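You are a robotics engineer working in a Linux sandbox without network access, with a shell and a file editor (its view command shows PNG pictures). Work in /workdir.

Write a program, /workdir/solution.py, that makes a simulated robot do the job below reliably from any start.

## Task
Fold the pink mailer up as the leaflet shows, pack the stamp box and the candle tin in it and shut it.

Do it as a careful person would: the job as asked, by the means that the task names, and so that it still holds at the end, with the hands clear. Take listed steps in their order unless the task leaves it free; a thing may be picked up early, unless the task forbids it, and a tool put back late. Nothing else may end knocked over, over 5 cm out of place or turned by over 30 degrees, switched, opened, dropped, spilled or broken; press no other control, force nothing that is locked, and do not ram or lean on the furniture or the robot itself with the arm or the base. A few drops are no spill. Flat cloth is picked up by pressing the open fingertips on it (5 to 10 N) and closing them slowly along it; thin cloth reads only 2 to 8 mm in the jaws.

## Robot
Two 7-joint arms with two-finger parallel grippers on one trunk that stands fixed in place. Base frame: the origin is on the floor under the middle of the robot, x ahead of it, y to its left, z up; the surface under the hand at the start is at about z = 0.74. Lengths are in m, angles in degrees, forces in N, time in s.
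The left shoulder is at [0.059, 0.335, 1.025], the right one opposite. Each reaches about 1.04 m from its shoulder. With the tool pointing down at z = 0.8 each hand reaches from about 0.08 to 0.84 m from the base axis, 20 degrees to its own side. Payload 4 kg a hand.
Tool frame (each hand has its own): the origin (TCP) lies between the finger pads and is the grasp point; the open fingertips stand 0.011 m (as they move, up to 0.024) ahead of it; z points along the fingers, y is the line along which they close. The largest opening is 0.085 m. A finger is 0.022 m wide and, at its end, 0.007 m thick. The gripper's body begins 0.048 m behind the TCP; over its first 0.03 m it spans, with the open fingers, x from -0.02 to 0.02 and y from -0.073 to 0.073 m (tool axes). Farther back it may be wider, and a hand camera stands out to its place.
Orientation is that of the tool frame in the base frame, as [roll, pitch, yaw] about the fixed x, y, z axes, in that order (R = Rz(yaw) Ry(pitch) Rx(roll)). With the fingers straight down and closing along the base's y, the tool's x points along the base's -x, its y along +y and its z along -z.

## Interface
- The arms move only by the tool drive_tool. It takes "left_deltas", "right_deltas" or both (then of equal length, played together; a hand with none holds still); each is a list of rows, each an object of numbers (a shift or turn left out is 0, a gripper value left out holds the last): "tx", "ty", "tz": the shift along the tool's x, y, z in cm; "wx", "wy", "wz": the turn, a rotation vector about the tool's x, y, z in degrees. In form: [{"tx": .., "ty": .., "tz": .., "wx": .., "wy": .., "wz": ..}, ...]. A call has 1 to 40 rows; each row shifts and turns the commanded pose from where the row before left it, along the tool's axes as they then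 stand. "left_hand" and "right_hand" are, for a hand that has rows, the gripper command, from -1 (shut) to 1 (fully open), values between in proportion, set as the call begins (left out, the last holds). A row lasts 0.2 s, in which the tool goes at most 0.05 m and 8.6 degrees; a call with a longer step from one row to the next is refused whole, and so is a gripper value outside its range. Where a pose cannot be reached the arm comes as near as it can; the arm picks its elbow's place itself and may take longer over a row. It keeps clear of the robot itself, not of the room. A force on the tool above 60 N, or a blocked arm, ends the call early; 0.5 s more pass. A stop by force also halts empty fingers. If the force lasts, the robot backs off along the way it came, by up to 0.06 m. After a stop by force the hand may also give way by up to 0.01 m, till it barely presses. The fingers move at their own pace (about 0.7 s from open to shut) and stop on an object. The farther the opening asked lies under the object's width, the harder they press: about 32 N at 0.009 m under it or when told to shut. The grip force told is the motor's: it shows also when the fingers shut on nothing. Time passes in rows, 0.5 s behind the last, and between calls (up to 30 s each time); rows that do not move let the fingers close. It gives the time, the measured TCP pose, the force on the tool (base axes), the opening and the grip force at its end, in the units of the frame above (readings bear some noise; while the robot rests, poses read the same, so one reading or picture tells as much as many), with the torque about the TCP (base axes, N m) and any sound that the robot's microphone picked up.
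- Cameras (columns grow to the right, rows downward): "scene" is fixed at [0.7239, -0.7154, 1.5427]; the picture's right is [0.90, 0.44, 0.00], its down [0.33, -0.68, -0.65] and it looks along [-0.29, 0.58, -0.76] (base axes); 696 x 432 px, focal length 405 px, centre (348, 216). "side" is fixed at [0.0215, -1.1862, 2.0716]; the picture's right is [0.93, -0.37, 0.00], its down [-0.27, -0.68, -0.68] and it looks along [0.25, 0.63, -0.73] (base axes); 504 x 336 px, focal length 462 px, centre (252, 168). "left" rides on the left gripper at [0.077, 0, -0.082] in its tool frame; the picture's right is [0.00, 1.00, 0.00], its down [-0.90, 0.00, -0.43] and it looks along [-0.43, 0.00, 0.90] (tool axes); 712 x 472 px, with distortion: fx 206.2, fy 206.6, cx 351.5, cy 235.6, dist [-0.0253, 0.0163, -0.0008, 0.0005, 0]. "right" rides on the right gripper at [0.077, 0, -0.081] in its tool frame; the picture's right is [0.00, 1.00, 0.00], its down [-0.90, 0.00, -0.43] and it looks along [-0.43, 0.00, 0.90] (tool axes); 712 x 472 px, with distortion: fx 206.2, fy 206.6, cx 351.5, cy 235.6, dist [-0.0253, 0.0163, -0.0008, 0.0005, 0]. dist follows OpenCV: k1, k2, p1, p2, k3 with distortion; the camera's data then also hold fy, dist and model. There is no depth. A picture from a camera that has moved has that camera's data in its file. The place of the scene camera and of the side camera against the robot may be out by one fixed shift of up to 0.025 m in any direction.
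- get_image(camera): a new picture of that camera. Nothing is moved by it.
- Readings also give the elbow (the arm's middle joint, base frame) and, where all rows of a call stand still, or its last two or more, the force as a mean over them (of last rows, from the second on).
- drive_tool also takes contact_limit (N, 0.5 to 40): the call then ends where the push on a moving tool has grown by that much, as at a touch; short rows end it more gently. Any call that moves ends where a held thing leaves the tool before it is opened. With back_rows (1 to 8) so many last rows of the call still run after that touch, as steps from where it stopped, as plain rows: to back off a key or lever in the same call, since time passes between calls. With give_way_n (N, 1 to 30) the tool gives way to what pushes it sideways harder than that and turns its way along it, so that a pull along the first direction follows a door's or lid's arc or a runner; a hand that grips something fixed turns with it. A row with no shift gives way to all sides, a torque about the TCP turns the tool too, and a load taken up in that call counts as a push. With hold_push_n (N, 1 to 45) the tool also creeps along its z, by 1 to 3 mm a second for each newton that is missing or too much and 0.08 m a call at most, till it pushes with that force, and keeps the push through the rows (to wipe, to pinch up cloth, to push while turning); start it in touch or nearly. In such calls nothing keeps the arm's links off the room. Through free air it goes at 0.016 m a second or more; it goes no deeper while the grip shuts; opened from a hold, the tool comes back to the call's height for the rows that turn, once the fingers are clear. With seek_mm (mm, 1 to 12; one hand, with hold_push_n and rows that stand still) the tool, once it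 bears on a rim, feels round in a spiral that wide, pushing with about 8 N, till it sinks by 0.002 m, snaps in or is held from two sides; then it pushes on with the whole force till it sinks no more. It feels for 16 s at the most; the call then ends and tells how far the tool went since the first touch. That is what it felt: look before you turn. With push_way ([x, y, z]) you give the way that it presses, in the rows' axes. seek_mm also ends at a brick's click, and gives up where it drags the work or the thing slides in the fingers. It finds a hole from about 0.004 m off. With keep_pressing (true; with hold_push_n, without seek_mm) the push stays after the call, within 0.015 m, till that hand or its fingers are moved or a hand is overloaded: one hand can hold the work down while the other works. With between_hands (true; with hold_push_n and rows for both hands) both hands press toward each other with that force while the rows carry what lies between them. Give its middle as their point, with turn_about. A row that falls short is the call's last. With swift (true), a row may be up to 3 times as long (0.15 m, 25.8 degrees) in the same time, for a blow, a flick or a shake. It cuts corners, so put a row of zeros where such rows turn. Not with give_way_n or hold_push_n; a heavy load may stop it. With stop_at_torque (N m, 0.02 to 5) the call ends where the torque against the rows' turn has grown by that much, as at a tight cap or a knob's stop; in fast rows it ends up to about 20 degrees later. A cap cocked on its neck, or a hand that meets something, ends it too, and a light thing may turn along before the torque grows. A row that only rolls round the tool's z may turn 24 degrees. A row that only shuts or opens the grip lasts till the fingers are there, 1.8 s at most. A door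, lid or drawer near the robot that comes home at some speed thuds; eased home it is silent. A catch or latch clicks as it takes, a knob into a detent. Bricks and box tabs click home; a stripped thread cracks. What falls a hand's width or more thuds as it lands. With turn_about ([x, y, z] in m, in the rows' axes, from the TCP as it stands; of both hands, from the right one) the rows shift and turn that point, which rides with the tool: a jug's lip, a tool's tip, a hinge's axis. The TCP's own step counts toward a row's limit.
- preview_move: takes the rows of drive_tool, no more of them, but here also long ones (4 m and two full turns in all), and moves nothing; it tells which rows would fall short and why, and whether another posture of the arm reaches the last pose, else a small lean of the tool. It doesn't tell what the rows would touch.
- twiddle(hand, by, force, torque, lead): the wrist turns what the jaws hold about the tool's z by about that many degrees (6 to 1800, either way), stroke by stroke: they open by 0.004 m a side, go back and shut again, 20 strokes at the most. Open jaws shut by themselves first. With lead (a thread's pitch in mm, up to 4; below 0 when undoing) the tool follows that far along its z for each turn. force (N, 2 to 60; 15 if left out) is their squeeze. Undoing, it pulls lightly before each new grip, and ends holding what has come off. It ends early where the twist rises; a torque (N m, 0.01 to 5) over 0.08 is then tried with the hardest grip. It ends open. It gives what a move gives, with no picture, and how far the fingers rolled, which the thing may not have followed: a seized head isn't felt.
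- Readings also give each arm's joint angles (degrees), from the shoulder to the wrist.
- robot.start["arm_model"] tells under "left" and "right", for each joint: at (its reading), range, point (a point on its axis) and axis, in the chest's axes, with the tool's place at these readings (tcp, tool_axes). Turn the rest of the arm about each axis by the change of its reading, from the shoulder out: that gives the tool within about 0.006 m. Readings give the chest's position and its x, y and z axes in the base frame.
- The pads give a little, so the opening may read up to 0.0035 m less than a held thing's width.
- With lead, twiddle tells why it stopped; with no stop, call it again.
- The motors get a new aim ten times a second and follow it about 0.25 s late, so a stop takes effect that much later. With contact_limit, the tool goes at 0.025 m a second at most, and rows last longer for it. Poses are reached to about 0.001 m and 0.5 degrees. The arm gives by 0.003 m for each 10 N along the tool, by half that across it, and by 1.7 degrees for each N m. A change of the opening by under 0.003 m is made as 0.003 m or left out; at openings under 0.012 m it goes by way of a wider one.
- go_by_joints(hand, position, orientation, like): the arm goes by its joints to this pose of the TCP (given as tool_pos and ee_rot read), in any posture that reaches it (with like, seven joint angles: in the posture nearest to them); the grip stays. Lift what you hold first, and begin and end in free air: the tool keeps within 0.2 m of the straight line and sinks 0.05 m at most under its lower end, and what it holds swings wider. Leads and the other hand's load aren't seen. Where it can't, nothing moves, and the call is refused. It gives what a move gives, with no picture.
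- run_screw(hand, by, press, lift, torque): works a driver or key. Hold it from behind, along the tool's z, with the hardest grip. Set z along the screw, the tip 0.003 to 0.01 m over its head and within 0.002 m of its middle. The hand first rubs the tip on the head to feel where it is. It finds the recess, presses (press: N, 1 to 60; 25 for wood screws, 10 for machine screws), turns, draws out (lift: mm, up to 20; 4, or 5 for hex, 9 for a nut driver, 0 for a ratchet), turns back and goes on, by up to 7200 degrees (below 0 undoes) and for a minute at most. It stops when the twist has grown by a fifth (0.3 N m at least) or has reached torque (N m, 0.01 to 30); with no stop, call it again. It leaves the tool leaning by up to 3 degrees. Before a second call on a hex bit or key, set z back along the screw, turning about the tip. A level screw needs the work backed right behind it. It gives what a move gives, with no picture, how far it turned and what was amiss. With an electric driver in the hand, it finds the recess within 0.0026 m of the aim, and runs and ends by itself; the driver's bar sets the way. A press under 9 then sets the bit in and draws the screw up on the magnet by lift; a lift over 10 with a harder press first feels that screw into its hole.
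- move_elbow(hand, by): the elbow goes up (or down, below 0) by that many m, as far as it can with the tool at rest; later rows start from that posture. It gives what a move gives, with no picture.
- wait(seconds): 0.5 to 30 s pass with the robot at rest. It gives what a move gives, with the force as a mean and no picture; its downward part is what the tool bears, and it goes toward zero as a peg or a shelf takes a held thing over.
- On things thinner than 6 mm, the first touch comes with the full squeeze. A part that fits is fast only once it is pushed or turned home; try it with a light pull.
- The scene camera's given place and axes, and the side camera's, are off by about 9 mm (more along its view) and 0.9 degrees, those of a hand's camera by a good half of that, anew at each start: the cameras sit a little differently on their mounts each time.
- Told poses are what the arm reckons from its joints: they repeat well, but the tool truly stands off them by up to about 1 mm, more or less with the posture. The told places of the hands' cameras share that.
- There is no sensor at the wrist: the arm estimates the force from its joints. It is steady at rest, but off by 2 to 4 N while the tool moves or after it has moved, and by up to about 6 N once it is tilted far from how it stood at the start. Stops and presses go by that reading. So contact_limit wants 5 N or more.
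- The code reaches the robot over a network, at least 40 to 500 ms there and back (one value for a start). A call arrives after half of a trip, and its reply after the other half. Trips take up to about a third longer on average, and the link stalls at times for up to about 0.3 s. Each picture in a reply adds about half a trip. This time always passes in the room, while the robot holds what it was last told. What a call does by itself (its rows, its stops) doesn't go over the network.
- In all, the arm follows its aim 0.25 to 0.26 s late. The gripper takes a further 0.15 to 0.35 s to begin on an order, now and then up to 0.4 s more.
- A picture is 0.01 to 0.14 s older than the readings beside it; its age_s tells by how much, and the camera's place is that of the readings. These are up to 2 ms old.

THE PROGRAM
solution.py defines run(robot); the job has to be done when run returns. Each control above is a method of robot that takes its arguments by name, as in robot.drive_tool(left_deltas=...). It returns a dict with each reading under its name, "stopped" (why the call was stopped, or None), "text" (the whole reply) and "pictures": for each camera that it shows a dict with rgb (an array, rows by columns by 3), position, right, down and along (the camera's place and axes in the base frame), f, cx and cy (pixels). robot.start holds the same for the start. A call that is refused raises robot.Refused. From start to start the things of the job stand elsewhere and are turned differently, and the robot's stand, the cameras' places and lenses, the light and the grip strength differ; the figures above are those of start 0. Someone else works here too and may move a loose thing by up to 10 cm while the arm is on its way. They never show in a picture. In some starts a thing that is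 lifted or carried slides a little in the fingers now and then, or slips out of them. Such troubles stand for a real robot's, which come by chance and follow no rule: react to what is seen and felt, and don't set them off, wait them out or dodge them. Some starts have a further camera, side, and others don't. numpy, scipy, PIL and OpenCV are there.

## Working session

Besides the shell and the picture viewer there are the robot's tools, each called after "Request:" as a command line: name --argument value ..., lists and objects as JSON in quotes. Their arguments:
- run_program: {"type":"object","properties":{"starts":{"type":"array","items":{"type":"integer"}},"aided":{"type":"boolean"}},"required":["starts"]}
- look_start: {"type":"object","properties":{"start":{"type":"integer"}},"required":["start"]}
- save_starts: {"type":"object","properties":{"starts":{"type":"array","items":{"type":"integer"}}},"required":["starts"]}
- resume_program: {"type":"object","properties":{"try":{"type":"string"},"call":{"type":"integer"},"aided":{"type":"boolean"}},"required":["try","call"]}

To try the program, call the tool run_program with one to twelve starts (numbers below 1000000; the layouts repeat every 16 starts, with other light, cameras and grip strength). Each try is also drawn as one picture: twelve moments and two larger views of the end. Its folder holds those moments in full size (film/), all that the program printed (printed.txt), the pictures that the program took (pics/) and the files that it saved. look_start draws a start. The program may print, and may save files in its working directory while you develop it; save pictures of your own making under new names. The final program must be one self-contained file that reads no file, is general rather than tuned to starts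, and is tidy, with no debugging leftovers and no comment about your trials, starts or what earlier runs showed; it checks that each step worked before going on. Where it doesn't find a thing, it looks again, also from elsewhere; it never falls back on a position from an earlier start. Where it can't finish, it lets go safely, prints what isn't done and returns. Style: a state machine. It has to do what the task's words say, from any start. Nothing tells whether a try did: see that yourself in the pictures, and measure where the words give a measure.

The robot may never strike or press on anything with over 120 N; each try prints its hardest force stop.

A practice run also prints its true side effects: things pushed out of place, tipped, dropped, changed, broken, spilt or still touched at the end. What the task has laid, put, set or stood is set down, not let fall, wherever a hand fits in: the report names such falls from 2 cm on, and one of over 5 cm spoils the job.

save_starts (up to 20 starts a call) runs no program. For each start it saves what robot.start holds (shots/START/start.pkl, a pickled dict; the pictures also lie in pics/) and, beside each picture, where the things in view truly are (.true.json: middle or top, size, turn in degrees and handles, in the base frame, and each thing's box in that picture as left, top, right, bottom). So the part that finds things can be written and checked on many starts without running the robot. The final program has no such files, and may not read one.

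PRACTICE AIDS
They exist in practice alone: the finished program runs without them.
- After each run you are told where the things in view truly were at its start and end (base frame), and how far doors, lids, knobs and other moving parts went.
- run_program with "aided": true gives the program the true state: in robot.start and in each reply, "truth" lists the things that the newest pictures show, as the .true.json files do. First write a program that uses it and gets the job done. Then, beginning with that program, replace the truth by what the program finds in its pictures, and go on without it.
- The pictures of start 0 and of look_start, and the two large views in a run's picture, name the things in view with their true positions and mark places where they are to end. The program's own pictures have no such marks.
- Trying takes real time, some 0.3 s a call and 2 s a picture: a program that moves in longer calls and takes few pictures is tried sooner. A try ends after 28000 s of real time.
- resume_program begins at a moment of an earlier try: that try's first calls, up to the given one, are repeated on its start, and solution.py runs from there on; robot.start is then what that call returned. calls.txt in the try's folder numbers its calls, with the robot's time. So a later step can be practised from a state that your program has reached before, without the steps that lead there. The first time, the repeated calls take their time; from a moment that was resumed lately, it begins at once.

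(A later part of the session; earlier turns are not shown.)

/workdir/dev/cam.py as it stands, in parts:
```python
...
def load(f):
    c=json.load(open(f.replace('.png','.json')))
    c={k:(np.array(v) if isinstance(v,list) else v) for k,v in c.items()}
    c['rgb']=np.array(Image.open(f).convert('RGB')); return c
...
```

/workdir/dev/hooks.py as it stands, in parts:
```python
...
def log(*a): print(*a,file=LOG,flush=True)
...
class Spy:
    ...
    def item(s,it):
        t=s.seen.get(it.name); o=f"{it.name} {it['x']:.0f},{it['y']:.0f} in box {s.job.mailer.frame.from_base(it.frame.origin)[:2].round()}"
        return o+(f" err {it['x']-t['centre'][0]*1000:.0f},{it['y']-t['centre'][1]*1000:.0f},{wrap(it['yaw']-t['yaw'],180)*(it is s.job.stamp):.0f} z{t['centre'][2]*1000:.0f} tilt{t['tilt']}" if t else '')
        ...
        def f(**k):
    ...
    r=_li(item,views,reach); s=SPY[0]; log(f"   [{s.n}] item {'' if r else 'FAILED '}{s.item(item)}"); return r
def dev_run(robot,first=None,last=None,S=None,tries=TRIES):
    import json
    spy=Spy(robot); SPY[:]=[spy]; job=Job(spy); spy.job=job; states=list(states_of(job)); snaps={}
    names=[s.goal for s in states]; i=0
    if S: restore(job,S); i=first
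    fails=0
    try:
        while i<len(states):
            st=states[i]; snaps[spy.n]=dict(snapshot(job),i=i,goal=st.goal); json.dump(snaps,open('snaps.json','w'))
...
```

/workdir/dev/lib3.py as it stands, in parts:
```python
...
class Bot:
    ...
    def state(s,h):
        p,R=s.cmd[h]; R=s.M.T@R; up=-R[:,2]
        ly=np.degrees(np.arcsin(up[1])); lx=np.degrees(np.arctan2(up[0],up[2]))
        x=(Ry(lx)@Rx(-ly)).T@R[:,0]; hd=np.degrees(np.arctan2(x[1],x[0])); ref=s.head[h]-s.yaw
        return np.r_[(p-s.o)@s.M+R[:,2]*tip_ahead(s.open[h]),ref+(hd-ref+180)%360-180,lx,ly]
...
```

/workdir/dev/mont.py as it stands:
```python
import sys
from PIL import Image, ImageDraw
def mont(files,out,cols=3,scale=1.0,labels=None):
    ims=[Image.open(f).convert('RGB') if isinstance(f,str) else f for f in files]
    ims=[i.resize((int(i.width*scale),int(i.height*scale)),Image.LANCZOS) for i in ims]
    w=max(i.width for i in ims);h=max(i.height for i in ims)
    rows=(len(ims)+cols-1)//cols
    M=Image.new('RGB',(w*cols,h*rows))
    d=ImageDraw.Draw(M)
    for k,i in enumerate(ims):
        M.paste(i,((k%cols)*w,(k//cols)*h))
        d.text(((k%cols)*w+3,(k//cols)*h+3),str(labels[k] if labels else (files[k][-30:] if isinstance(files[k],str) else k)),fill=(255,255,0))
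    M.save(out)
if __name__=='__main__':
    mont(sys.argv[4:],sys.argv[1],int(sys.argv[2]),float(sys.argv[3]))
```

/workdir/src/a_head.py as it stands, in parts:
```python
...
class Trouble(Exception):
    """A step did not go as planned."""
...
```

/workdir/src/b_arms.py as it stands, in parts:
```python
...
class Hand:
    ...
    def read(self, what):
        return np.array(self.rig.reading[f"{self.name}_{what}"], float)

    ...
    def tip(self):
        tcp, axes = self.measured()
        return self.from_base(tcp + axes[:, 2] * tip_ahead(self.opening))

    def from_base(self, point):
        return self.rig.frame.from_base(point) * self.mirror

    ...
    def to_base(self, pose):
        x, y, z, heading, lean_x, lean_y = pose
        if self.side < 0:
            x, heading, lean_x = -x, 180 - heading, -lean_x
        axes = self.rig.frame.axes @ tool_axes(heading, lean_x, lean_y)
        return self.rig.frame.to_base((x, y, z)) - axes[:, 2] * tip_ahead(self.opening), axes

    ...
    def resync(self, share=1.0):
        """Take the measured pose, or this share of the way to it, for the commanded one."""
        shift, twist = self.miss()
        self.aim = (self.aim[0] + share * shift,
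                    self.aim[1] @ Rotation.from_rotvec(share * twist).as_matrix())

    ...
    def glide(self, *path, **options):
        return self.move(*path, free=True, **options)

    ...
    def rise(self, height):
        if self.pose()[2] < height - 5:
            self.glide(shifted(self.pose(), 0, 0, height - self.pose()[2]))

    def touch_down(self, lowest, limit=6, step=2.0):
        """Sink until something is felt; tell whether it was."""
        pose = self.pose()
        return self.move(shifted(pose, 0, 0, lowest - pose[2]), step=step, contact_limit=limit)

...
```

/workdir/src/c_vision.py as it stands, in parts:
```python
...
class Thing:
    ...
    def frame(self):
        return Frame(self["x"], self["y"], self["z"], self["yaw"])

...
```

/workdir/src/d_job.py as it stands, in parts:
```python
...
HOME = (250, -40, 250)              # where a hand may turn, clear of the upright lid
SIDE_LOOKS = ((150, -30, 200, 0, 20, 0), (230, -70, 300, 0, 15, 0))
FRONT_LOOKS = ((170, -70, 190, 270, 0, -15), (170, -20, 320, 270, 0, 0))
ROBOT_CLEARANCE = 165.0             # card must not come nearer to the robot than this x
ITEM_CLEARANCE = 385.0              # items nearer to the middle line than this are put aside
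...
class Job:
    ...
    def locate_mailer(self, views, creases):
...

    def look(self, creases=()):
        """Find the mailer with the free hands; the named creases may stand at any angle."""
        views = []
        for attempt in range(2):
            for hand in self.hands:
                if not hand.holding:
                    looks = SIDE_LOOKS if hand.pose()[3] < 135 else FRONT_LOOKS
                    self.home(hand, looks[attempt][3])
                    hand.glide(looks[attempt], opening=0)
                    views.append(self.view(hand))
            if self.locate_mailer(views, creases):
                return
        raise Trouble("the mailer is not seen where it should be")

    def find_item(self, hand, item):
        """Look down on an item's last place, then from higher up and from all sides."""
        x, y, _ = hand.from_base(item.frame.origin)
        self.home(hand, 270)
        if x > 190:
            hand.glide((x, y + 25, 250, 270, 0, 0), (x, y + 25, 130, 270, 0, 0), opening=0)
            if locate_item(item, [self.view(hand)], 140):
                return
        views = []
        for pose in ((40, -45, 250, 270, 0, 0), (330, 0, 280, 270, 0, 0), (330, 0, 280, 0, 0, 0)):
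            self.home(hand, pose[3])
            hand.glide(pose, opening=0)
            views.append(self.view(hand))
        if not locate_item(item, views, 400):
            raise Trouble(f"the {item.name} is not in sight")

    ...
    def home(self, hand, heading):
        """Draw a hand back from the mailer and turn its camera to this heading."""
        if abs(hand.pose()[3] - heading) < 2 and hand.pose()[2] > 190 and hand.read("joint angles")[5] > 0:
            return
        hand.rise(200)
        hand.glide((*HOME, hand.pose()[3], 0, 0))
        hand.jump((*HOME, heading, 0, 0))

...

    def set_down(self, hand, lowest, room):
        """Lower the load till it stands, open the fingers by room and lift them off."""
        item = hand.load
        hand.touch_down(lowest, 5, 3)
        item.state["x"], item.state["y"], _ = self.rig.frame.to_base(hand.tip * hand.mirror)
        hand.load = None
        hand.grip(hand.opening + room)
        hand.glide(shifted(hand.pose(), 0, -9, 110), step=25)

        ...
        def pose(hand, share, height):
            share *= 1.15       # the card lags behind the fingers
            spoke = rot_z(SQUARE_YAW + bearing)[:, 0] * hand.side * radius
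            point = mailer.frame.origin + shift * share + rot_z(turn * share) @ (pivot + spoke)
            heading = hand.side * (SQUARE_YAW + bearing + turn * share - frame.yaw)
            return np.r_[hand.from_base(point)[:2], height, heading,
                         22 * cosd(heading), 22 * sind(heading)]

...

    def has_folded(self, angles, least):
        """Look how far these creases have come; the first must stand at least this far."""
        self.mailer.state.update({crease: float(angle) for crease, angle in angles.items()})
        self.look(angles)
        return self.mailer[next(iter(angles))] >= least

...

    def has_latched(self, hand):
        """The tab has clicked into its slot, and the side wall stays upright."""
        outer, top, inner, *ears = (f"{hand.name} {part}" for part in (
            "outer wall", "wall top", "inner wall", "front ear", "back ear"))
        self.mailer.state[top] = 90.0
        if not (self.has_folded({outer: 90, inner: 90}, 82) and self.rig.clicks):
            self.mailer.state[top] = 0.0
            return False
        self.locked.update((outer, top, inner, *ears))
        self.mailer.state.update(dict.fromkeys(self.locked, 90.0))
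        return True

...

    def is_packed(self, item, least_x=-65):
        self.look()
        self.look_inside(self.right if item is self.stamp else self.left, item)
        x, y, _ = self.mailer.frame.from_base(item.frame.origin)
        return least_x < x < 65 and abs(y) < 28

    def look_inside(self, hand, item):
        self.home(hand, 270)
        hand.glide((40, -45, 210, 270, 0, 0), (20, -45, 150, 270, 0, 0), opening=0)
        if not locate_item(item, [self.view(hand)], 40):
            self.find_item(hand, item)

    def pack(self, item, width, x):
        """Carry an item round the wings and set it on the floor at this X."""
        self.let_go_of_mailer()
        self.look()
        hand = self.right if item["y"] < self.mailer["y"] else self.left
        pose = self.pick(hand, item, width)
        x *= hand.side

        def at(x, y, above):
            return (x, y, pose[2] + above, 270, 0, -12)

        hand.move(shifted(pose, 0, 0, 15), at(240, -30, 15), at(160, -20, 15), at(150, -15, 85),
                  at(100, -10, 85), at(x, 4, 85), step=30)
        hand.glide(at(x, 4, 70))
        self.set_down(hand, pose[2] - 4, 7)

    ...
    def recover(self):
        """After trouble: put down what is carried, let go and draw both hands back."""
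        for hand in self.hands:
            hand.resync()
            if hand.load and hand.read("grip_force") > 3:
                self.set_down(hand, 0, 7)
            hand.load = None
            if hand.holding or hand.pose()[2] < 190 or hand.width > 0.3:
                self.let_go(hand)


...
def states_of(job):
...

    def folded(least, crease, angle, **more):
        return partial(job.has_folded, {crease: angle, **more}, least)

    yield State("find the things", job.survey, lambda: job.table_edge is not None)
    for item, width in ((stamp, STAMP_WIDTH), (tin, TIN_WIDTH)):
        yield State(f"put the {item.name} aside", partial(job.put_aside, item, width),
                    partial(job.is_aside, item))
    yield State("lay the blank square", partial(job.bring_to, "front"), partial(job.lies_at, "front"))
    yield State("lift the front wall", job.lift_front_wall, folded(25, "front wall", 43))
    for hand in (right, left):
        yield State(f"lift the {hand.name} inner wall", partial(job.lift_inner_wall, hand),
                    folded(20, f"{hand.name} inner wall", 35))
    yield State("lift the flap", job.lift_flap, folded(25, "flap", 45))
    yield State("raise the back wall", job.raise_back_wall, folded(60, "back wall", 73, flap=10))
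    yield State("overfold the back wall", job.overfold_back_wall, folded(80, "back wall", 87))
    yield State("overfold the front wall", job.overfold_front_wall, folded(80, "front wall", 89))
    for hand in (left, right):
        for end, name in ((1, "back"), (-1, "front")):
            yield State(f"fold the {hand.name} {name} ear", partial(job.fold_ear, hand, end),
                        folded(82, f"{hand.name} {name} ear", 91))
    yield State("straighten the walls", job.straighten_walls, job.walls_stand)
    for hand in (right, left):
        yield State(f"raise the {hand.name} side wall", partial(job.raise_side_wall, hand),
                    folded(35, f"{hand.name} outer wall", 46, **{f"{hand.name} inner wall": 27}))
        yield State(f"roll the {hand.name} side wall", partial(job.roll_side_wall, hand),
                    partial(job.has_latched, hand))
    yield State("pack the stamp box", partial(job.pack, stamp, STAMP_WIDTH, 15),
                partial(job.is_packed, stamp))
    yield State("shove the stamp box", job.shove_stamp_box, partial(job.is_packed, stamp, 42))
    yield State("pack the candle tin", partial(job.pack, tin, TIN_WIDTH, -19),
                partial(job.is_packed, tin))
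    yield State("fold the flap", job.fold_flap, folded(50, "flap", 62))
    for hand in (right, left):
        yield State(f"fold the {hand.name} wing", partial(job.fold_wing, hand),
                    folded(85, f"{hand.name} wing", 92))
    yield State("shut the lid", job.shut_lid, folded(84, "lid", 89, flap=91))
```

```bash
cd /workdir; python3 - <<'E'
p='src/d_job.py'; s=open(p).read()
a=s.index("    def is_packed("); b=s.index("    def pack(")
s=s[:a]+'''    def is_packed(self, item, least_x=-65):
        """Look into the mailer: the item lies on its floor, at least this far to the right."""
        hand = min(self.hands, key=lambda hand: hand.tip[0])
        for _ in range(2):
            hand.rise(200)
            if abs(hand.pose()[3] - 270) > 20:
                self.home(hand, 270)
            hand.glide(INSIDE_LOOK, opening=0)
            view = self.view(hand)
            if (self.locate_mailer([view], ())
                    and locate_inside(item, view, self.mailer.frame, self.stamp if item is self.tin else None)):
                return self.mailer.frame.from_base(item.frame.origin)[0] > least_x
            self.look()
        return False

'''+s[b:]
s=s.replace("ROBOT_CLEARANCE = ","INSIDE_LOOK = (20, -45, 250, 270, 0, 0)\nROBOT_CLEARANCE = ",1)
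s=s.replace("hand.pose()[2] > 190 and hand.read","hand.pose()[2] > 180 and hand.read")
s=s.replace("""            hand.resync()
            if hand.load and hand.read("grip_force") > 3:
                self.set_down(hand, 0, 7)
            hand.load = None
""","""            hand.resync()
            if hand.load and hand.read("grip_force") > 3:
                self.set_down(hand, 0, 7)
            if hand.load:
                self.unload(hand)
""")
s=s.replace('''        item = hand.load
        hand.touch_down(lowest, 5, 3)
        item.state["x"], item.state["y"], _ = self.rig.frame.to_base(hand.tip * hand.mirror)
        hand.load = None
''','''        hand.touch_down(lowest, 5, 3)
        self.unload(hand)
''')
s=s.replace('''    def set_down(''','''    def unload(self, hand):
        """Note that the load has parted from the hand about where the fingers are."""
        state, hand.load = hand.load.state, None
        state["x"], state["y"], _ = self.rig.frame.to_base(hand.tip * hand.mirror)

    def set_down(''')
open(p,'w').write(s)
p='dev/hooks.py'; s=open(p).read()
s=s.replace("def dev_run(","""_lin=locate_inside
def locate_inside(item,*a):
    r=_lin(item,*a); s=SPY[0]; log(f"   [{s.n}] inside {'' if r else 'FAILED '}{s.item(item)}"); return r
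def dev_run(""")
open(p,'w').write(s)
E
dev/mk from=041_start1:566 tries=2
```

```text
shove the stamp box
```

Request:
resume_program --try "041_start1" --call 563 --aided true

```text
start 1: the program ran to its end; ended at 1336 s after 72 calls; force stops 0; side effects: order box left side is still touched; order box left inner is still touched; picture: runs/042_start1/film.png
truly, at the start (base frame, m): pink mailer middle [0.435, -0.005, 0.741], turned -168.0 degrees; stamp box middle [0.44, -0.518, 0.751], turned 160.0 degrees; pink mailer inside top [0.436, -0.009, 0.743], turned -168.0 degrees; candle tin middle [0.352, 0.171, 0.753], turned -23.0 degrees; pink mailer tuck flap middle [0.485, -0.242, 0.741], turned to -0.0 degrees (shut 90.0, open 0.0); pink mailer left front ear middle [0.528, 0.098, 0.741], turned to -0.0 degrees (shut 90.0, open 0.0); pink mailer front wall middle [0.418, 0.076, 0.741], turned to 0.0 degrees (shut 90.0, open 0.0); pink mailer lid middle [0.469, -0.166, 0.741], turned to -0.0 degrees (shut 90.0, open 0.0); pink mailer left outer wall middle [0.557, 0.021, 0.741], turned to -0.0 degrees (shut 90.0, open 0.0); pink mailer left wall top middle [0.591, 0.028, 0.741], turned to -0.0 degrees (shut 90.0, open 0.0); pink mailer right lid wing middle [0.366, -0.188, 0.741], turned to 0.0 degrees (shut 90.0, open 0.0); pink mailer left inner wall middle [0.624, 0.035, 0.741], turned to -0.0 degrees (shut 90.0, open 0.0); pink mailer left lid wing middle [0.571, -0.144, 0.741], turned to 0.0 degrees (shut 90.0, open 0.0); pink mailer left back ear middle [0.562, -0.062, 0.741], turned to 0.0 degrees (shut 90.0, open 0.0); pink mailer right front ear middle [0.308, 0.051, 0.741], turned to -0.0 degrees (shut 90.0, open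 0.0); pink mailer back wall middle [0.452, -0.087, 0.741], turned to -0.0 degrees (shut 90.0, open 0.0)
truly, at the end (base frame, m): pink mailer middle [0.489, -0.004, 0.741], turned -90.0 degrees; stamp box middle [0.496, -0.053, 0.754], turned -180.0 degrees; pink mailer inside top [0.493, -0.004, 0.743], turned -90.0 degrees; candle tin middle [0.495, 0.015, 0.756], turned -18.0 degrees; pink mailer left front ear middle [0.46, 0.086, 0.772], turned to 89.5 degrees (shut 90.0, open 0.0); pink mailer left wall top middle [0.489, 0.086, 0.805], turned to 86.3 degrees (shut 90.0, open 0.0); pink mailer left inner wall middle [0.489, 0.083, 0.774], turned to 94.2 degrees (shut 90.0, open 0.0); pink mailer left outer wall middle [0.489, 0.089, 0.773], turned to 89.7 degrees (shut 90.0, open 0.0); pink mailer left back ear middle [0.517, 0.086, 0.771], turned to 89.5 degrees (shut 90.0, open 0.0); pink mailer front wall middle [0.438, -0.004, 0.773], turned to 89.7 degrees (shut 90.0, open 0.0); pink mailer left lid wing middle [0.54, 0.101, 0.854], turned to 0.2 degrees (shut 90.0, open 0.0); pink mailer back wall middle [0.541, -0.004, 0.773], turned to 90.3 degrees (shut 90.0, open 0.0); pink mailer lid middle [0.54, -0.004, 0.854], turned to -0.4 degrees (shut 90.0, open 0.0); pink mailer tuck flap middle [0.516, -0.004, 0.918], turned to 59.2 degrees (shut 90.0, open 0.0); pink mailer right lid wing middle [0.518, -0.085, 0.854], turned to 92.2 degrees (shut 90.0, open 0.0); pink mailer right inner wall middle [0.49, -0.09, 0.774], turned to 91.2 degrees (shut 90.0, open 0.0)
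truly, parts that move: pink mailer tuck flap turns from 90 (shut) to 0 (open) degrees: -0 at the start, -0 to 63.6 on the way, 59.2 at the end; pink mailer left front ear turns from 90 (shut) to 0 (open) degrees: -0 at the start, -0 to 92.6 on the way, 89.5 at the end; pink mailer front wall turns from 90 (shut) to 0 (open) degrees: 0 at the start, 0 to 89.7 on the way, 89.7 at the end; pink mailer lid turns from 90 (shut) to 0 (open) degrees: -0 at the start, -0.9 to 1.9 on the way, -0.4 at the end; pink mailer left outer wall turns from 90 (shut) to 0 (open) degrees: -0 at the start, -1.4 to 90.5 on the way, 89.7 at the end; pink mailer left wall top turns from 90 (shut) to 0 (open) degrees: -0 at the start, -3.4 to 88.6 on the way, 86.3 at the end; pink mailer right lid wing turns from 90 (shut) to 0 (open) degrees: 0 at the start, -1.3 to 155.3 on the way, 92.2 at the end; pink mailer left inner wall turns from 90 (shut) to 0 (open) degrees: -0 at the start, -0 to 140.4 on the way, 94.2 at the end
```

```bash
cd /workdir; dev/l 042 21 | sed 's/lfe=.*lt=[^ ]* //'
```

```text
== /workdir/runs/042_start1
[566] 1145s 21 shove the stamp box
[573] 1 (139, 147) at 488,-4,-89.8 err -2,0,0.2 F=89/89 B=87 rt=90/88 li=90/92 ri=90
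[573] inside stamp box 496,-52 in box [48.  8.] err 0,-1,1 z754 tilt0
[573] 1159s 22 pack the candle tin
[577] 2 (271, 288) at 489,-4,-89.5 err -1,0,0.5 F=88 B=89 rt=90/88 li=90/92 ri=90/91
[579] item candle tin 351,420 in box [-425. -135.] err -1,-0,0 z753 tilt0
[581] item candle tin 350,420 in box [-425. -135.] err -2,0,0 z753 tilt0
[592] 1 (123, 126) at 489,-3,-89.9 err -1,1,0.1 F=88/89 B=88 rt=90/88 li=90 ri=90/91
[592] inside candle tin 493,15 in box [-18.   4.] err -2,-0,-0 z756 tilt0
[592] 1192s 23 fold the flap
[598] 1 (112, 120) at 489,-3,-89.8 err -0,0,0.2 F=89/89 B=89/90 rt=90 li=90/94 ri=90/91
[609] 1 (82, 92) at 490,-4,-89.9 err -0,-0,0.1 F=89/90 B=91/90 T=60/59 rt=90/88 li=90/94 ri=90
[609] 1239s 24 fold the right wing
[622] 1 (86, 91) at 489,-3,-89.2 err -1,1,0.8 F=88/90 B=89/91 T=60/59 rt=90 li=90/94 ri=90/91 rw=68/92!
NOT REACHED
[622] 1280s 24 fold the right wing
[638] 1 (82, 87) at 489,-4,-89.2 err -0,-0,0.8 F=89/90 B=89/90 T=60/59 rt=90 li=90/94 ri=90/91 rw=68/92!
NOT REACHED
GAVE UP
```

```bash
cd /workdir; python3 - <<'E'
p='src/d_job.py'; s=open(p).read()
a=s.index("SIDE_LOOKS = "); b=s.index("ROBOT_CLEARANCE = ")
s=s[:a]+'''INSIDE_LOOK = (40, -45, 250, 270, 0, 0)
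# For each heading, the poses of a first look and those of a second one.
LOOKS = {0: ([(150, -30, 200, 0, 20, 0)], [(40, -60, 250, 0, 10, -10), (230, -70, 300, 0, 15, 0)]),
         270: ([(170, -70, 190, 270, 0, -15)], [INSIDE_LOOK, (190, 30, 300, 270, 0, 0)])}
'''+s[b:]
a=s.index("    def look(self"); b=s.index("    def find_item(")
s=s[:a]+'''    def look(self, creases=(), as_hoped=lambda: True):
        """Find the mailer with the free hands; the named creases may stand at any angle.

        Unless it is seen as hoped, more pictures are taken from elsewhere before that is told.
        """
        views, expected = [], dict(self.mailer.state)
        for attempt in range(2):
            for hand in self.hands:
                if not hand.holding:
                    heading = 0 if hand.pose()[3] < 135 else 270
                    self.home(hand, heading)
                    for pose in LOOKS[heading][attempt]:
                        hand.glide(pose, opening=0)
                        views.append(self.view(hand))
            self.mailer.state.update(expected)
            found = self.locate_mailer(views, creases)
            if found and as_hoped():
                return True
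        if not found:
            raise Trouble("the mailer is not seen where it should be")
        return False

'''+s[b:]
a=s.index("    def has_folded("); b=s.index("    def has_latched(")
s=s[:a]+'''    def has_folded(self, creases):
        """Look at these creases, each given with its least and its usual angle."""
        mailer = self.mailer
        mailer.state.update({crease: float(usual) for crease, (_, usual) in creases.items()})
        return self.look(creases, lambda: all(mailer[crease] >= least
                                              for crease, (least, _) in creases.items()))

'''+s[b:]
s=s.replace("self.has_folded({outer: 90, inner: 90}, 82)","self.has_folded({outer: (82, 90), inner: (70, 90)})")
s=s.replace('''    def folded(least, crease, angle, **more):
        return partial(job.has_folded, {crease: angle, **more}, least)
''','''    def folded(crease, least, usual, **more):
        return partial(job.has_folded, {crease: (least, usual), **more})
''')
import re
s=s.replace('folded(25, "front wall", 43)','folded("front wall", 25, 43)')
s=s.replace('folded(20, f"{hand.name} inner wall", 35)','folded(f"{hand.name} inner wall", 20, 35)')
s=s.replace('folded(25, "flap", 45)','folded("flap", 25, 45)')
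s=s.replace('folded(60, "back wall", 73, flap=10)','folded("back wall", 60, 73, flap=(-30, 10))')
s=s.replace('folded(80, "back wall", 87)','folded("back wall", 80, 87)')
s=s.replace('folded(80, "front wall", 89)','folded("front wall", 80, 89)')
s=s.replace('folded(82, f"{hand.name} {name} ear", 91)','folded(f"{hand.name} {name} ear", 82, 91)')
s=s.replace('job.straighten_walls, job.walls_stand)','job.straighten_walls,\n                folded("front wall", 85, 89, **{"back wall": (85, 88)}))')
s=s.replace('folded(35, f"{hand.name} outer wall", 46, **{f"{hand.name} inner wall": 27})','folded(f"{hand.name} outer wall", 35, 46, **{f"{hand.name} inner wall": (0, 27)})')
s=s.replace('folded(50, "flap", 62)','folded("flap", 50, 62)')
s=s.replace('folded(85, f"{hand.name} wing", 92)','folded(f"{hand.name} wing", 85, 92)')
s=s.replace('folded(84, "lid", 89, flap=91)','folded("lid", 84, 89, flap=(70, 91))')
open(p,'w').write(s)
E
grep -n "folded(" src/d_job.py | tail -16; dev/mk from=042_start1:609 tries=2
```

```text
382:    def has_folded(self, creases):
394:        if not (self.has_folded({outer: (82, 90), inner: (70, 90)}) and self.rig.clicks):
737:    def folded(crease, least, usual, **more):
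745:    yield State("lift the front wall", job.lift_front_wall, folded("front wall", 25, 43))
748:                    folded(f"{hand.name} inner wall", 20, 35))
749:    yield State("lift the flap", job.lift_flap, folded("flap", 25, 45))
750:    yield State("raise the back wall", job.raise_back_wall, folded("back wall", 60, 73, flap=(-30, 10)))
751:    yield State("overfold the back wall", job.overfold_back_wall, folded("back wall", 80, 87))
752:    yield State("overfold the front wall", job.overfold_front_wall, folded("front wall", 80, 89))
756:                        folded(f"{hand.name} {name} ear", 82, 91))
758:                folded("front wall", 85, 89, **{"back wall": (85, 88)}))
761:                    folded(f"{hand.name} outer wall", 35, 46, **{f"{hand.name} inner wall": (0, 27)}))
769:    yield State("fold the flap", job.fold_flap, folded("flap", 50, 62))
772:                    folded(f"{hand.name} wing", 85, 92))
773:    yield State("shut the lid", job.shut_lid, folded("lid", 84, 89, flap=(70, 91)))
fold the right wing
```

Request:
resume_program --try "042_start1" --call 606 --aided true

```text
start 1: the program ran to its end; ended at 1455 s after 96 calls; force stops 0; side effects: none; picture: runs/043_start1/film.png
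truly, at the start (base frame, m): pink mailer middle [0.435, -0.005, 0.741], turned -168.0 degrees; stamp box middle [0.44, -0.518, 0.751], turned 160.0 degrees; pink mailer inside top [0.436, -0.009, 0.743], turned -168.0 degrees; candle tin middle [0.352, 0.171, 0.753], turned -23.0 degrees; pink mailer tuck flap middle [0.485, -0.242, 0.741], turned to -0.0 degrees (shut 90.0, open 0.0); pink mailer left front ear middle [0.528, 0.098, 0.741], turned to -0.0 degrees (shut 90.0, open 0.0); pink mailer front wall middle [0.418, 0.076, 0.741], turned to 0.0 degrees (shut 90.0, open 0.0); pink mailer lid middle [0.469, -0.166, 0.741], turned to -0.0 degrees (shut 90.0, open 0.0); pink mailer left outer wall middle [0.557, 0.021, 0.741], turned to -0.0 degrees (shut 90.0, open 0.0); pink mailer left wall top middle [0.591, 0.028, 0.741], turned to -0.0 degrees (shut 90.0, open 0.0); pink mailer right lid wing middle [0.366, -0.188, 0.741], turned to 0.0 degrees (shut 90.0, open 0.0); pink mailer left inner wall middle [0.624, 0.035, 0.741], turned to -0.0 degrees (shut 90.0, open 0.0); pink mailer left lid wing middle [0.571, -0.144, 0.741], turned to 0.0 degrees (shut 90.0, open 0.0); pink mailer left back ear middle [0.562, -0.062, 0.741], turned to 0.0 degrees (shut 90.0, open 0.0); pink mailer right front ear middle [0.308, 0.051, 0.741], turned to -0.0 degrees (shut 90.0, open 0.0); pink mailer back wall middle [0.452, -0.087, 0.741], turned to -0.0 degrees (shut 90.0, open 0.0)
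truly, at the end (base frame, m): pink mailer middle [0.487, -0.001, 0.741], turned -90.0 degrees; stamp box middle [0.493, -0.051, 0.754], turned -180.0 degrees; candle tin middle [0.492, 0.018, 0.756], turned -22.0 degrees; pink mailer left wall top middle [0.486, 0.089, 0.805], turned to 84.9 degrees (shut 90.0, open 0.0); pink mailer right wall top middle [0.487, -0.092, 0.805], turned to 86.6 degrees (shut 90.0, open 0.0); pink mailer left lid wing middle [0.487, 0.08, 0.781], turned to 92.7 degrees (shut 90.0, open 0.0); pink mailer right lid wing middle [0.488, -0.083, 0.781], turned to 91.7 degrees (shut 90.0, open 0.0); pink mailer left outer wall middle [0.486, 0.092, 0.773], turned to 89.6 degrees (shut 90.0, open 0.0); pink mailer right outer wall middle [0.487, -0.095, 0.773], turned to 89.6 degrees (shut 90.0, open 0.0); pink mailer left inner wall middle [0.486, 0.085, 0.774], turned to 94.4 degrees (shut 90.0, open 0.0); pink mailer right inner wall middle [0.487, -0.088, 0.774], turned to 92.7 degrees (shut 90.0, open 0.0); pink mailer lid middle [0.487, -0.001, 0.804], turned to 89.1 degrees (shut 90.0, open 0.0); pink mailer tuck flap middle [0.438, -0.002, 0.776], turned to 90.5 degrees (shut 90.0, open 0.0); pink mailer front wall middle [0.435, -0.002, 0.773], turned to 89.2 degrees (shut 90.0, open 0.0); pink mailer back wall middle [0.537, -0.001, 0.773], turned to 91.1 degrees (shut 90.0, open 0.0); leaflet middle [0.815, 0.012, 0.873], turned -84.0 degrees
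truly, parts that move: pink mailer tuck flap turns from 90 (shut) to 0 (open) degrees: -0 at the start, -0 to 112.1 on the way, 90.5 at the end; pink mailer left front ear turns from 90 (shut) to 0 (open) degrees: -0 at the start, -0 to 89.5 on the way, 89.5 at the end; pink mailer front wall turns from 90 (shut) to 0 (open) degrees: 0 at the start, 0 to 89.7 on the way, 89.2 at the end; pink mailer lid turns from 90 (shut) to 0 (open) degrees: -0 at the start, -0.1 to 89.1 on the way, 89.1 at the end; pink mailer left outer wall turns from 90 (shut) to 0 (open) degrees: -0 at the start, -0 to 90 on the way, 89.6 at the end; pink mailer left wall top turns from 90 (shut) to 0 (open) degrees: -0 at the start, -0 to 87.1 on the way, 84.9 at the end; pink mailer right lid wing turns from 90 (shut) to 0 (open) degrees: 0 at the start, -2.4 to 154.3 on the way, 91.7 at the end; pink mailer left inner wall turns from 90 (shut) to 0 (open) degrees: -0 at the start, -0 to 94.4 on the way, 94.4 at the end
```

```bash
cd /workdir; dev/l 043 24 400 | sed 's/lfe=.*lt=[^ ]* //'
```

```text
== /workdir/runs/043_start1
[609] 1239s 24 fold the right wing
[622] 1 (92, 97) at 489,-3,-89.6 err -1,-0,0.4 F=89/90 B=89/91 T=60/60 rt=90/88 li=90/94 ri=90/91 rw=68/92!
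[626] 3 (297, 312) at 489,-4,-89.5 err -1,-1,0.5 F=89/90 B=90/91 T=59/60 rt=90/88 li=90/94 ri=90/91 rw=92/92
[626] 1282s 25 fold the left wing
[636] 2 (181, 190) at 489,-3,-89.7 err -0,0,0.3 F=88/90 B=90/91 T=59/60 rt=90/88 li=90/94 ri=90/91 rw=91/92
[642] 1 (77, 80) at 489,-3,-89.9 err -0,0,0.1 F=88/90 B=89/91 T=59/60 rt=90/88 li=90/94 ri=90/92 lw=5/0 rw=91/92
[658] 1 (77, 79) at 489,-2,-89.9 err 0,-0,0.1 F=88/90 B=88/90 T=59/60 rt=90/88 li=90/94 ri=90/92 lw=64/93! rw=90/92
[662] 3 (275, 291) at 488,-2,-89.5 err -1,0,-0.5 F=88/90 B=90/90 T=59/60 rt=90/88 li=90/94 ri=90/92 lw=92/93 rw=91/92
[662] 1363s 26 shut the lid
[672] 2 (188, 227) at 486,-2,-89.5 err -1,0,0.5 F=88/90 B=90/90 T=59/60 rt=90/87 li=90/94 ri=90/93 lw=92/93 rw=91/92
[683] 1 (80, 85) at 487,-2,-89.9 err -0,0,0.1 F=88/90 B=90/90 T=59/60 rt=90/87 li=90/94 ri=90/93 lw=92/93 rw=91/92
[705] 2 (207, 237) at 486,-2,-89.9 err -1,-1,0.1 F=89/89 B=89/91 Lid=132/89! T=92/90 rt=90/87 li=90/94 ri=90/93 lw=92/93 rw=91/92
ALL DONE 1454.7 at 486,-2,-89.9 err -1,-1,0.1 F=89/89 B=89/91 Lid=132/89! T=92/90 rt=90/87 li=90/94 ri=90/93 lw=92/93 rw=91/92
```

```bash
cd /workdir; ls runs/043_start1/pics | grep png | tail -3; python3 - <<'E'
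import sys,glob; sys.path.insert(0,'dev')
from mont import mont; from PIL import Image
F=sorted(glob.glob('runs/043_start1/pics/*.png'))[-2:]
mont([Image.open(f).crop((156,100,556,400)) for f in F],'/tmp/m.png',2,1.2,[f[-13:] for f in F])
E
```

```text
742_left.png
760_right.png
765_left.png
```

View /tmp/m.png

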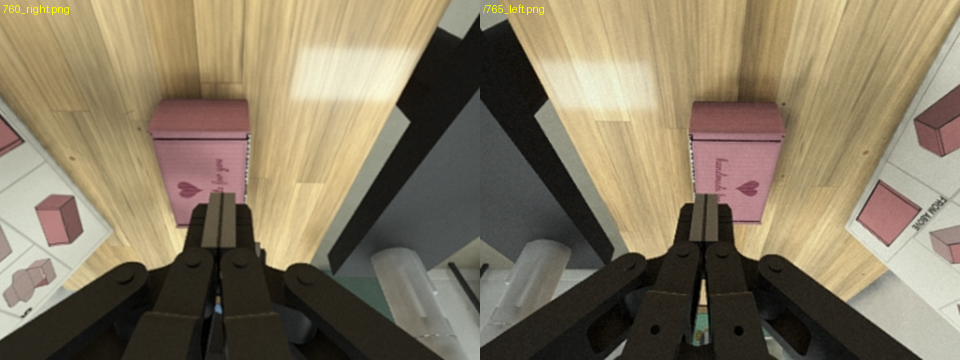

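```bash
cd /workdir
dev/mk tries=2
```

```text
(no output)
```

Request:
run_program --starts '[0,2,3,5,6,7,8,9,10,11]' --aided true

```text
start 0: the program ran to its end; ended at 570 s after 322 calls; force stops 0; side effects: none; picture: runs/044_start0/film.png
truly, at the start (base frame, m): pink mailer middle [0.541, -0.041, 0.741], turned -126.0 degrees; stamp box middle [0.538, -0.492, 0.751], turned 23.0 degrees; pink mailer inside top [0.544, -0.044, 0.743], turned -126.0 degrees; candle tin middle [0.422, 0.251, 0.753], turned 154.0 degrees; pink mailer left front ear middle [0.541, 0.098, 0.741], turned to -0.0 degrees (shut 90.0, open 0.0); pink mailer right lid wing middle [0.611, -0.223, 0.741], turned to 0.0 degrees (shut 90.0, open 0.0); pink mailer right back ear middle [0.54, -0.18, 0.741], turned to 0.0 degrees (shut 90.0, open 0.0); pink mailer right inner wall middle [0.426, -0.198, 0.741], turned to -0.0 degrees (shut 90.0, open 0.0); pink mailer right wall top middle [0.446, -0.17, 0.741], turned to -0.0 degrees (shut 90.0, open 0.0); pink mailer left wall top middle [0.635, 0.088, 0.741], turned to -0.0 degrees (shut 90.0, open 0.0); pink mailer left inner wall middle [0.655, 0.115, 0.741], turned to -0.0 degrees (shut 90.0, open 0.0); pink mailer left outer wall middle [0.614, 0.06, 0.741], turned to -0.0 degrees (shut 90.0, open 0.0); pink mailer right outer wall middle [0.467, -0.142, 0.741], turned to -0.0 degrees (shut 90.0, open 0.0); pink mailer front wall middle [0.474, 0.007, 0.741], turned to 0.0 degrees (shut 90.0, open 0.0); pink mailer lid middle [0.673, -0.138, 0.741], turned to -0.0 degrees (shut 90.0, open 0.0); pink mailer left back ear middle [0.673, 0.001, 0.741], turned to 0.0 degrees (shut 90.0, open 0.0)
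truly, at the end (base frame, m): pink mailer middle [0.402, -0.032, 0.742], turned -90.0 degrees; stamp box middle [0.538, -0.492, 0.751], turned 23.0 degrees; pink mailer inside top [0.406, -0.032, 0.743], turned -90.0 degrees; candle tin middle [0.443, 0.421, 0.753], turned 154.0 degrees; pink mailer left inner wall middle [0.401, 0.156, 0.76], turned to 35.8 degrees (shut 90.0, open 0.0); pink mailer right inner wall middle [0.402, -0.22, 0.759], turned to 34.6 degrees (shut 90.0, open 0.0); pink mailer right front ear middle [0.326, -0.145, 0.76], turned to 0.0 degrees (shut 90.0, open 0.0); pink mailer left front ear middle [0.326, 0.08, 0.76], turned to 0.0 degrees (shut 90.0, open 0.0); pink mailer right wall top middle [0.402, -0.192, 0.742], turned to 0.9 degrees (shut 90.0, open 0.0); pink mailer left wall top middle [0.401, 0.128, 0.742], turned to 0.9 degrees (shut 90.0, open 0.0); pink mailer right outer wall middle [0.402, -0.157, 0.742], turned to 0.0 degrees (shut 90.0, open 0.0); pink mailer left outer wall middle [0.402, 0.093, 0.742], turned to 0.0 degrees (shut 90.0, open 0.0); pink mailer right back ear middle [0.483, -0.145, 0.742], turned to 0.1 degrees (shut 90.0, open 0.0); pink mailer left back ear middle [0.483, 0.081, 0.742], turned to 0.1 degrees (shut 90.0, open 0.0); pink mailer front wall middle [0.325, -0.032, 0.76], turned to 37.3 degrees (shut 90.0, open 0.0); pink mailer right lid wing middle [0.566, -0.137, 0.742], turned to 0.1 degrees (shut 90.0, open 0.0)
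truly, parts that move: pink mailer left front ear turns from 90 (shut) to 0 (open) degrees: -0 at the start, -0 to -0 on the way, 0 at the end; pink mailer right lid wing turns from 90 (shut) to 0 (open) degrees: 0 at the start, 0 to 0.1 on the way, 0.1 at the end; pink mailer right back ear turns from 90 (shut) to 0 (open) degrees: 0 at the start, 0 to 0.1 on the way, 0.1 at the end; pink mailer right inner wall turns from 90 (shut) to 0 (open) degrees: -0 at the start, -0 to 74.8 on the way, 34.6 at the end; pink mailer right wall top turns from 90 (shut) to 0 (open) degrees: -0 at the start, -0 to 12.5 on the way, 0.9 at the end; pink mailer left wall top turns from 90 (shut) to 0 (open) degrees: -0 at the start, -0 to 12 on the way, 0.9 at the end; pink mailer left inner wall turns from 90 (shut) to 0 (open) degrees: -0 at the start, -0.1 to 76.9 on the way, 35.8 at the end; pink mailer left outer wall turns from 90 (shut) to 0 (open) degrees: -0 at the start, -0 to -0 on the way, 0 at the end

start 2: the program ran to its end; ended at 1467 s after 684 calls; force stops 0; side effects: none; picture: runs/044_start2/film.png
truly, at the start (base frame, m): pink mailer middle [0.428, 0.06, 0.741], turned -35.0 degrees; stamp box middle [0.454, -0.33, 0.751], turned -64.0 degrees; pink mailer inside top [0.43, 0.063, 0.743], turned -35.0 degrees; candle tin middle [0.367, 0.279, 0.753], turned -53.0 degrees; pink mailer tuck flap middle [0.565, 0.26, 0.741], turned to -0.0 degrees (shut 90.0, open 0.0); pink mailer left lid wing middle [0.435, 0.255, 0.741], turned to 0.0 degrees (shut 90.0, open 0.0); pink mailer lid middle [0.521, 0.196, 0.741], turned to -0.0 degrees (shut 90.0, open 0.0); pink mailer right front ear middle [0.475, -0.071, 0.741], turned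 to -0.0 degrees (shut 90.0, open 0.0); pink mailer left back ear middle [0.382, 0.191, 0.741], turned to 0.0 degrees (shut 90.0, open 0.0); pink mailer back wall middle [0.475, 0.129, 0.741], turned to -0.0 degrees (shut 90.0, open 0.0); pink mailer front wall middle [0.381, -0.008, 0.741], turned to 0.0 degrees (shut 90.0, open 0.0); pink mailer right lid wing middle [0.608, 0.136, 0.741], turned to 0.0 degrees (shut 90.0, open 0.0); pink mailer right outer wall middle [0.531, -0.011, 0.741], turned to -0.0 degrees (shut 90.0, open 0.0); pink mailer right wall top middle [0.56, -0.03, 0.741], turned to -0.0 degrees (shut 90.0, open 0.0); pink mailer right inner wall middle [0.588, -0.05, 0.741], turned to -0.0 degrees (shut 90.0, open 0.0); pink mailer right back ear middle [0.567, 0.064, 0.741], turned to 0.0 degrees (shut 90.0, open 0.0)
truly, at the end (base frame, m): pink mailer middle [0.49, -0.004, 0.741], turned -90.0 degrees; stamp box middle [0.495, -0.052, 0.754], turned 3.0 degrees; pink mailer inside top [0.494, -0.004, 0.743], turned -90.0 degrees; candle tin middle [0.498, 0.015, 0.756], turned -52.0 degrees; pink mailer right wall top middle [0.491, -0.094, 0.804], turned to 90.9 degrees (shut 90.0, open 0.0); pink mailer left wall top middle [0.489, 0.087, 0.804], turned to 91.9 degrees (shut 90.0, open 0.0); pink mailer right lid wing middle [0.49, -0.085, 0.783], turned to 92.4 degrees (shut 90.0, open 0.0); pink mailer left lid wing middle [0.489, 0.078, 0.783], turned to 91.3 degrees (shut 90.0, open 0.0); pink mailer right outer wall middle [0.491, -0.097, 0.773], turned to 89.6 degrees (shut 90.0, open 0.0); pink mailer right front ear middle [0.461, -0.094, 0.772], turned to 89.5 degrees (shut 90.0, open 0.0); pink mailer left outer wall middle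 [0.489, 0.09, 0.773], turned to 89.6 degrees (shut 90.0, open 0.0); pink mailer left front ear middle [0.46, 0.086, 0.772], turned to 89.4 degrees (shut 90.0, open 0.0); pink mailer right inner wall middle [0.49, -0.09, 0.774], turned to 88.4 degrees (shut 90.0, open 0.0); pink mailer left inner wall middle [0.489, 0.083, 0.774], turned to 87.4 degrees (shut 90.0, open 0.0); pink mailer right back ear middle [0.519, -0.094, 0.771], turned to 89.5 degrees (shut 90.0, open 0.0); pink mailer left back ear middle [0.517, 0.087, 0.771], turned to 89.5 degrees (shut 90.0, open 0.0)
truly, parts that move: pink mailer tuck flap turns from 90 (shut) to 0 (open) degrees: -0 at the start, -49.3 to 111.2 on the way, 92.6 at the end; pink mailer left lid wing turns from 90 (shut) to 0 (open) degrees: 0 at the start, 0 to 155.1 on the way, 91.3 at the end; pink mailer lid turns from 90 (shut) to 0 (open) degrees: -0 at the start, -0.3 to 87 on the way, 87 at the end; pink mailer right front ear turns from 90 (shut) to 0 (open) degrees: -0 at the start, -32.5 to 157.4 on the way, 89.5 at the end; pink mailer left back ear turns from 90 (shut) to 0 (open) degrees: 0 at the start, -27.8 to 154.1 on the way, 89.5 at the end; pink mailer back wall turns from 90 (shut) to 0 (open) degrees: -0 at the start, -0 to 148.3 on the way, 91.1 at the end; pink mailer front wall turns from 90 (shut) to 0 (open) degrees: 0 at the start, 0 to 149.7 on the way, 89.3 at the end; pink mailer right lid wing turns from 90 (shut) to 0 (open) degrees: 0 at the start, -2.2 to 155.4 on the way, 92.4 at the end

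start 3: the program ran to its end; ended at 1507 s after 682 calls; force stops 0; side effects: none; picture: runs/044_start3/film.png
truly, at the start (base frame, m): pink mailer middle [0.401, 0.022, 0.741], turned -130.0 degrees; stamp box middle [0.559, -0.287, 0.751], turned 130.0 degrees; pink mailer inside top [0.404, 0.019, 0.743], turned -130.0 degrees; candle tin middle [0.437, 0.236, 0.753], turned 149.0 degrees; pink mailer left inner wall middle [0.525, 0.171, 0.741], turned to -0.0 degrees (shut 90.0, open 0.0); pink mailer left wall top middle [0.504, 0.145, 0.741], turned to -0.0 degrees (shut 90.0, open 0.0); pink mailer left front ear middle [0.411, 0.161, 0.741], turned to -0.0 degrees (shut 90.0, open 0.0); pink mailer left outer wall middle [0.481, 0.118, 0.741], turned to -0.0 degrees (shut 90.0, open 0.0); pink mailer right lid wing middle [0.46, -0.164, 0.741], turned to 0.0 degrees (shut 90.0, open 0.0); pink mailer left back ear middle [0.536, 0.056, 0.741], turned to 0.0 degrees (shut 90.0, open 0.0); pink mailer tuck flap middle [0.587, -0.133, 0.741], turned to -0.0 degrees (shut 90.0, open 0.0); pink mailer lid middle [0.528, -0.083, 0.741], turned to -0.0 degrees (shut 90.0, open 0.0); pink mailer right back ear middle [0.392, -0.117, 0.741], turned to 0.0 degrees (shut 90.0, open 0.0); pink mailer front wall middle [0.338, 0.075, 0.741], turned to 0.0 degrees (shut 90.0, open 0.0); pink mailer back wall middle [0.465, -0.031, 0.741], turned to -0.0 degrees (shut 90.0, open 0.0); pink mailer left lid wing middle [0.595, -0.003, 0.741], turned to 0.0 degrees (shut 90.0, open 0.0)
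truly, at the end (base frame, m): pink mailer middle [0.485, -0.006, 0.741], turned -89.0 degrees; stamp box middle [0.491, -0.054, 0.754], turned -179.0 degrees; pink mailer inside top [0.489, -0.006, 0.743], turned -89.0 degrees; candle tin middle [0.49, 0.014, 0.756], turned 149.0 degrees; pink mailer left wall top middle [0.483, 0.084, 0.805], turned to 83.6 degrees (shut 90.0, open 0.0); pink mailer right wall top middle [0.487, -0.097, 0.805], turned to 85.8 degrees (shut 90.0, open 0.0); pink mailer right lid wing middle [0.487, -0.088, 0.781], turned to 91.7 degrees (shut 90.0, open 0.0); pink mailer left lid wing middle [0.483, 0.075, 0.781], turned to 92.0 degrees (shut 90.0, open 0.0); pink mailer left outer wall middle [0.482, 0.087, 0.773], turned to 89.6 degrees (shut 90.0, open 0.0); pink mailer right outer wall middle [0.487, -0.1, 0.773], turned to 89.6 degrees (shut 90.0, open 0.0); pink mailer right front ear middle [0.457, -0.097, 0.772], turned to 89.5 degrees (shut 90.0, open 0.0); pink mailer left front ear middle [0.453, 0.083, 0.772], turned to 89.4 degrees (shut 90.0, open 0.0); pink mailer left inner wall middle [0.483, 0.08, 0.775], turned to 95.7 degrees (shut 90.0, open 0.0); pink mailer right inner wall middle [0.486, -0.093, 0.774], turned to 93.5 degrees (shut 90.0, open 0.0); pink mailer left back ear middle [0.511, 0.084, 0.771], turned to 89.5 degrees (shut 90.0, open 0.0); pink mailer right back ear middle [0.515, -0.096, 0.771], turned to 89.5 degrees (shut 90.0, open 0.0)
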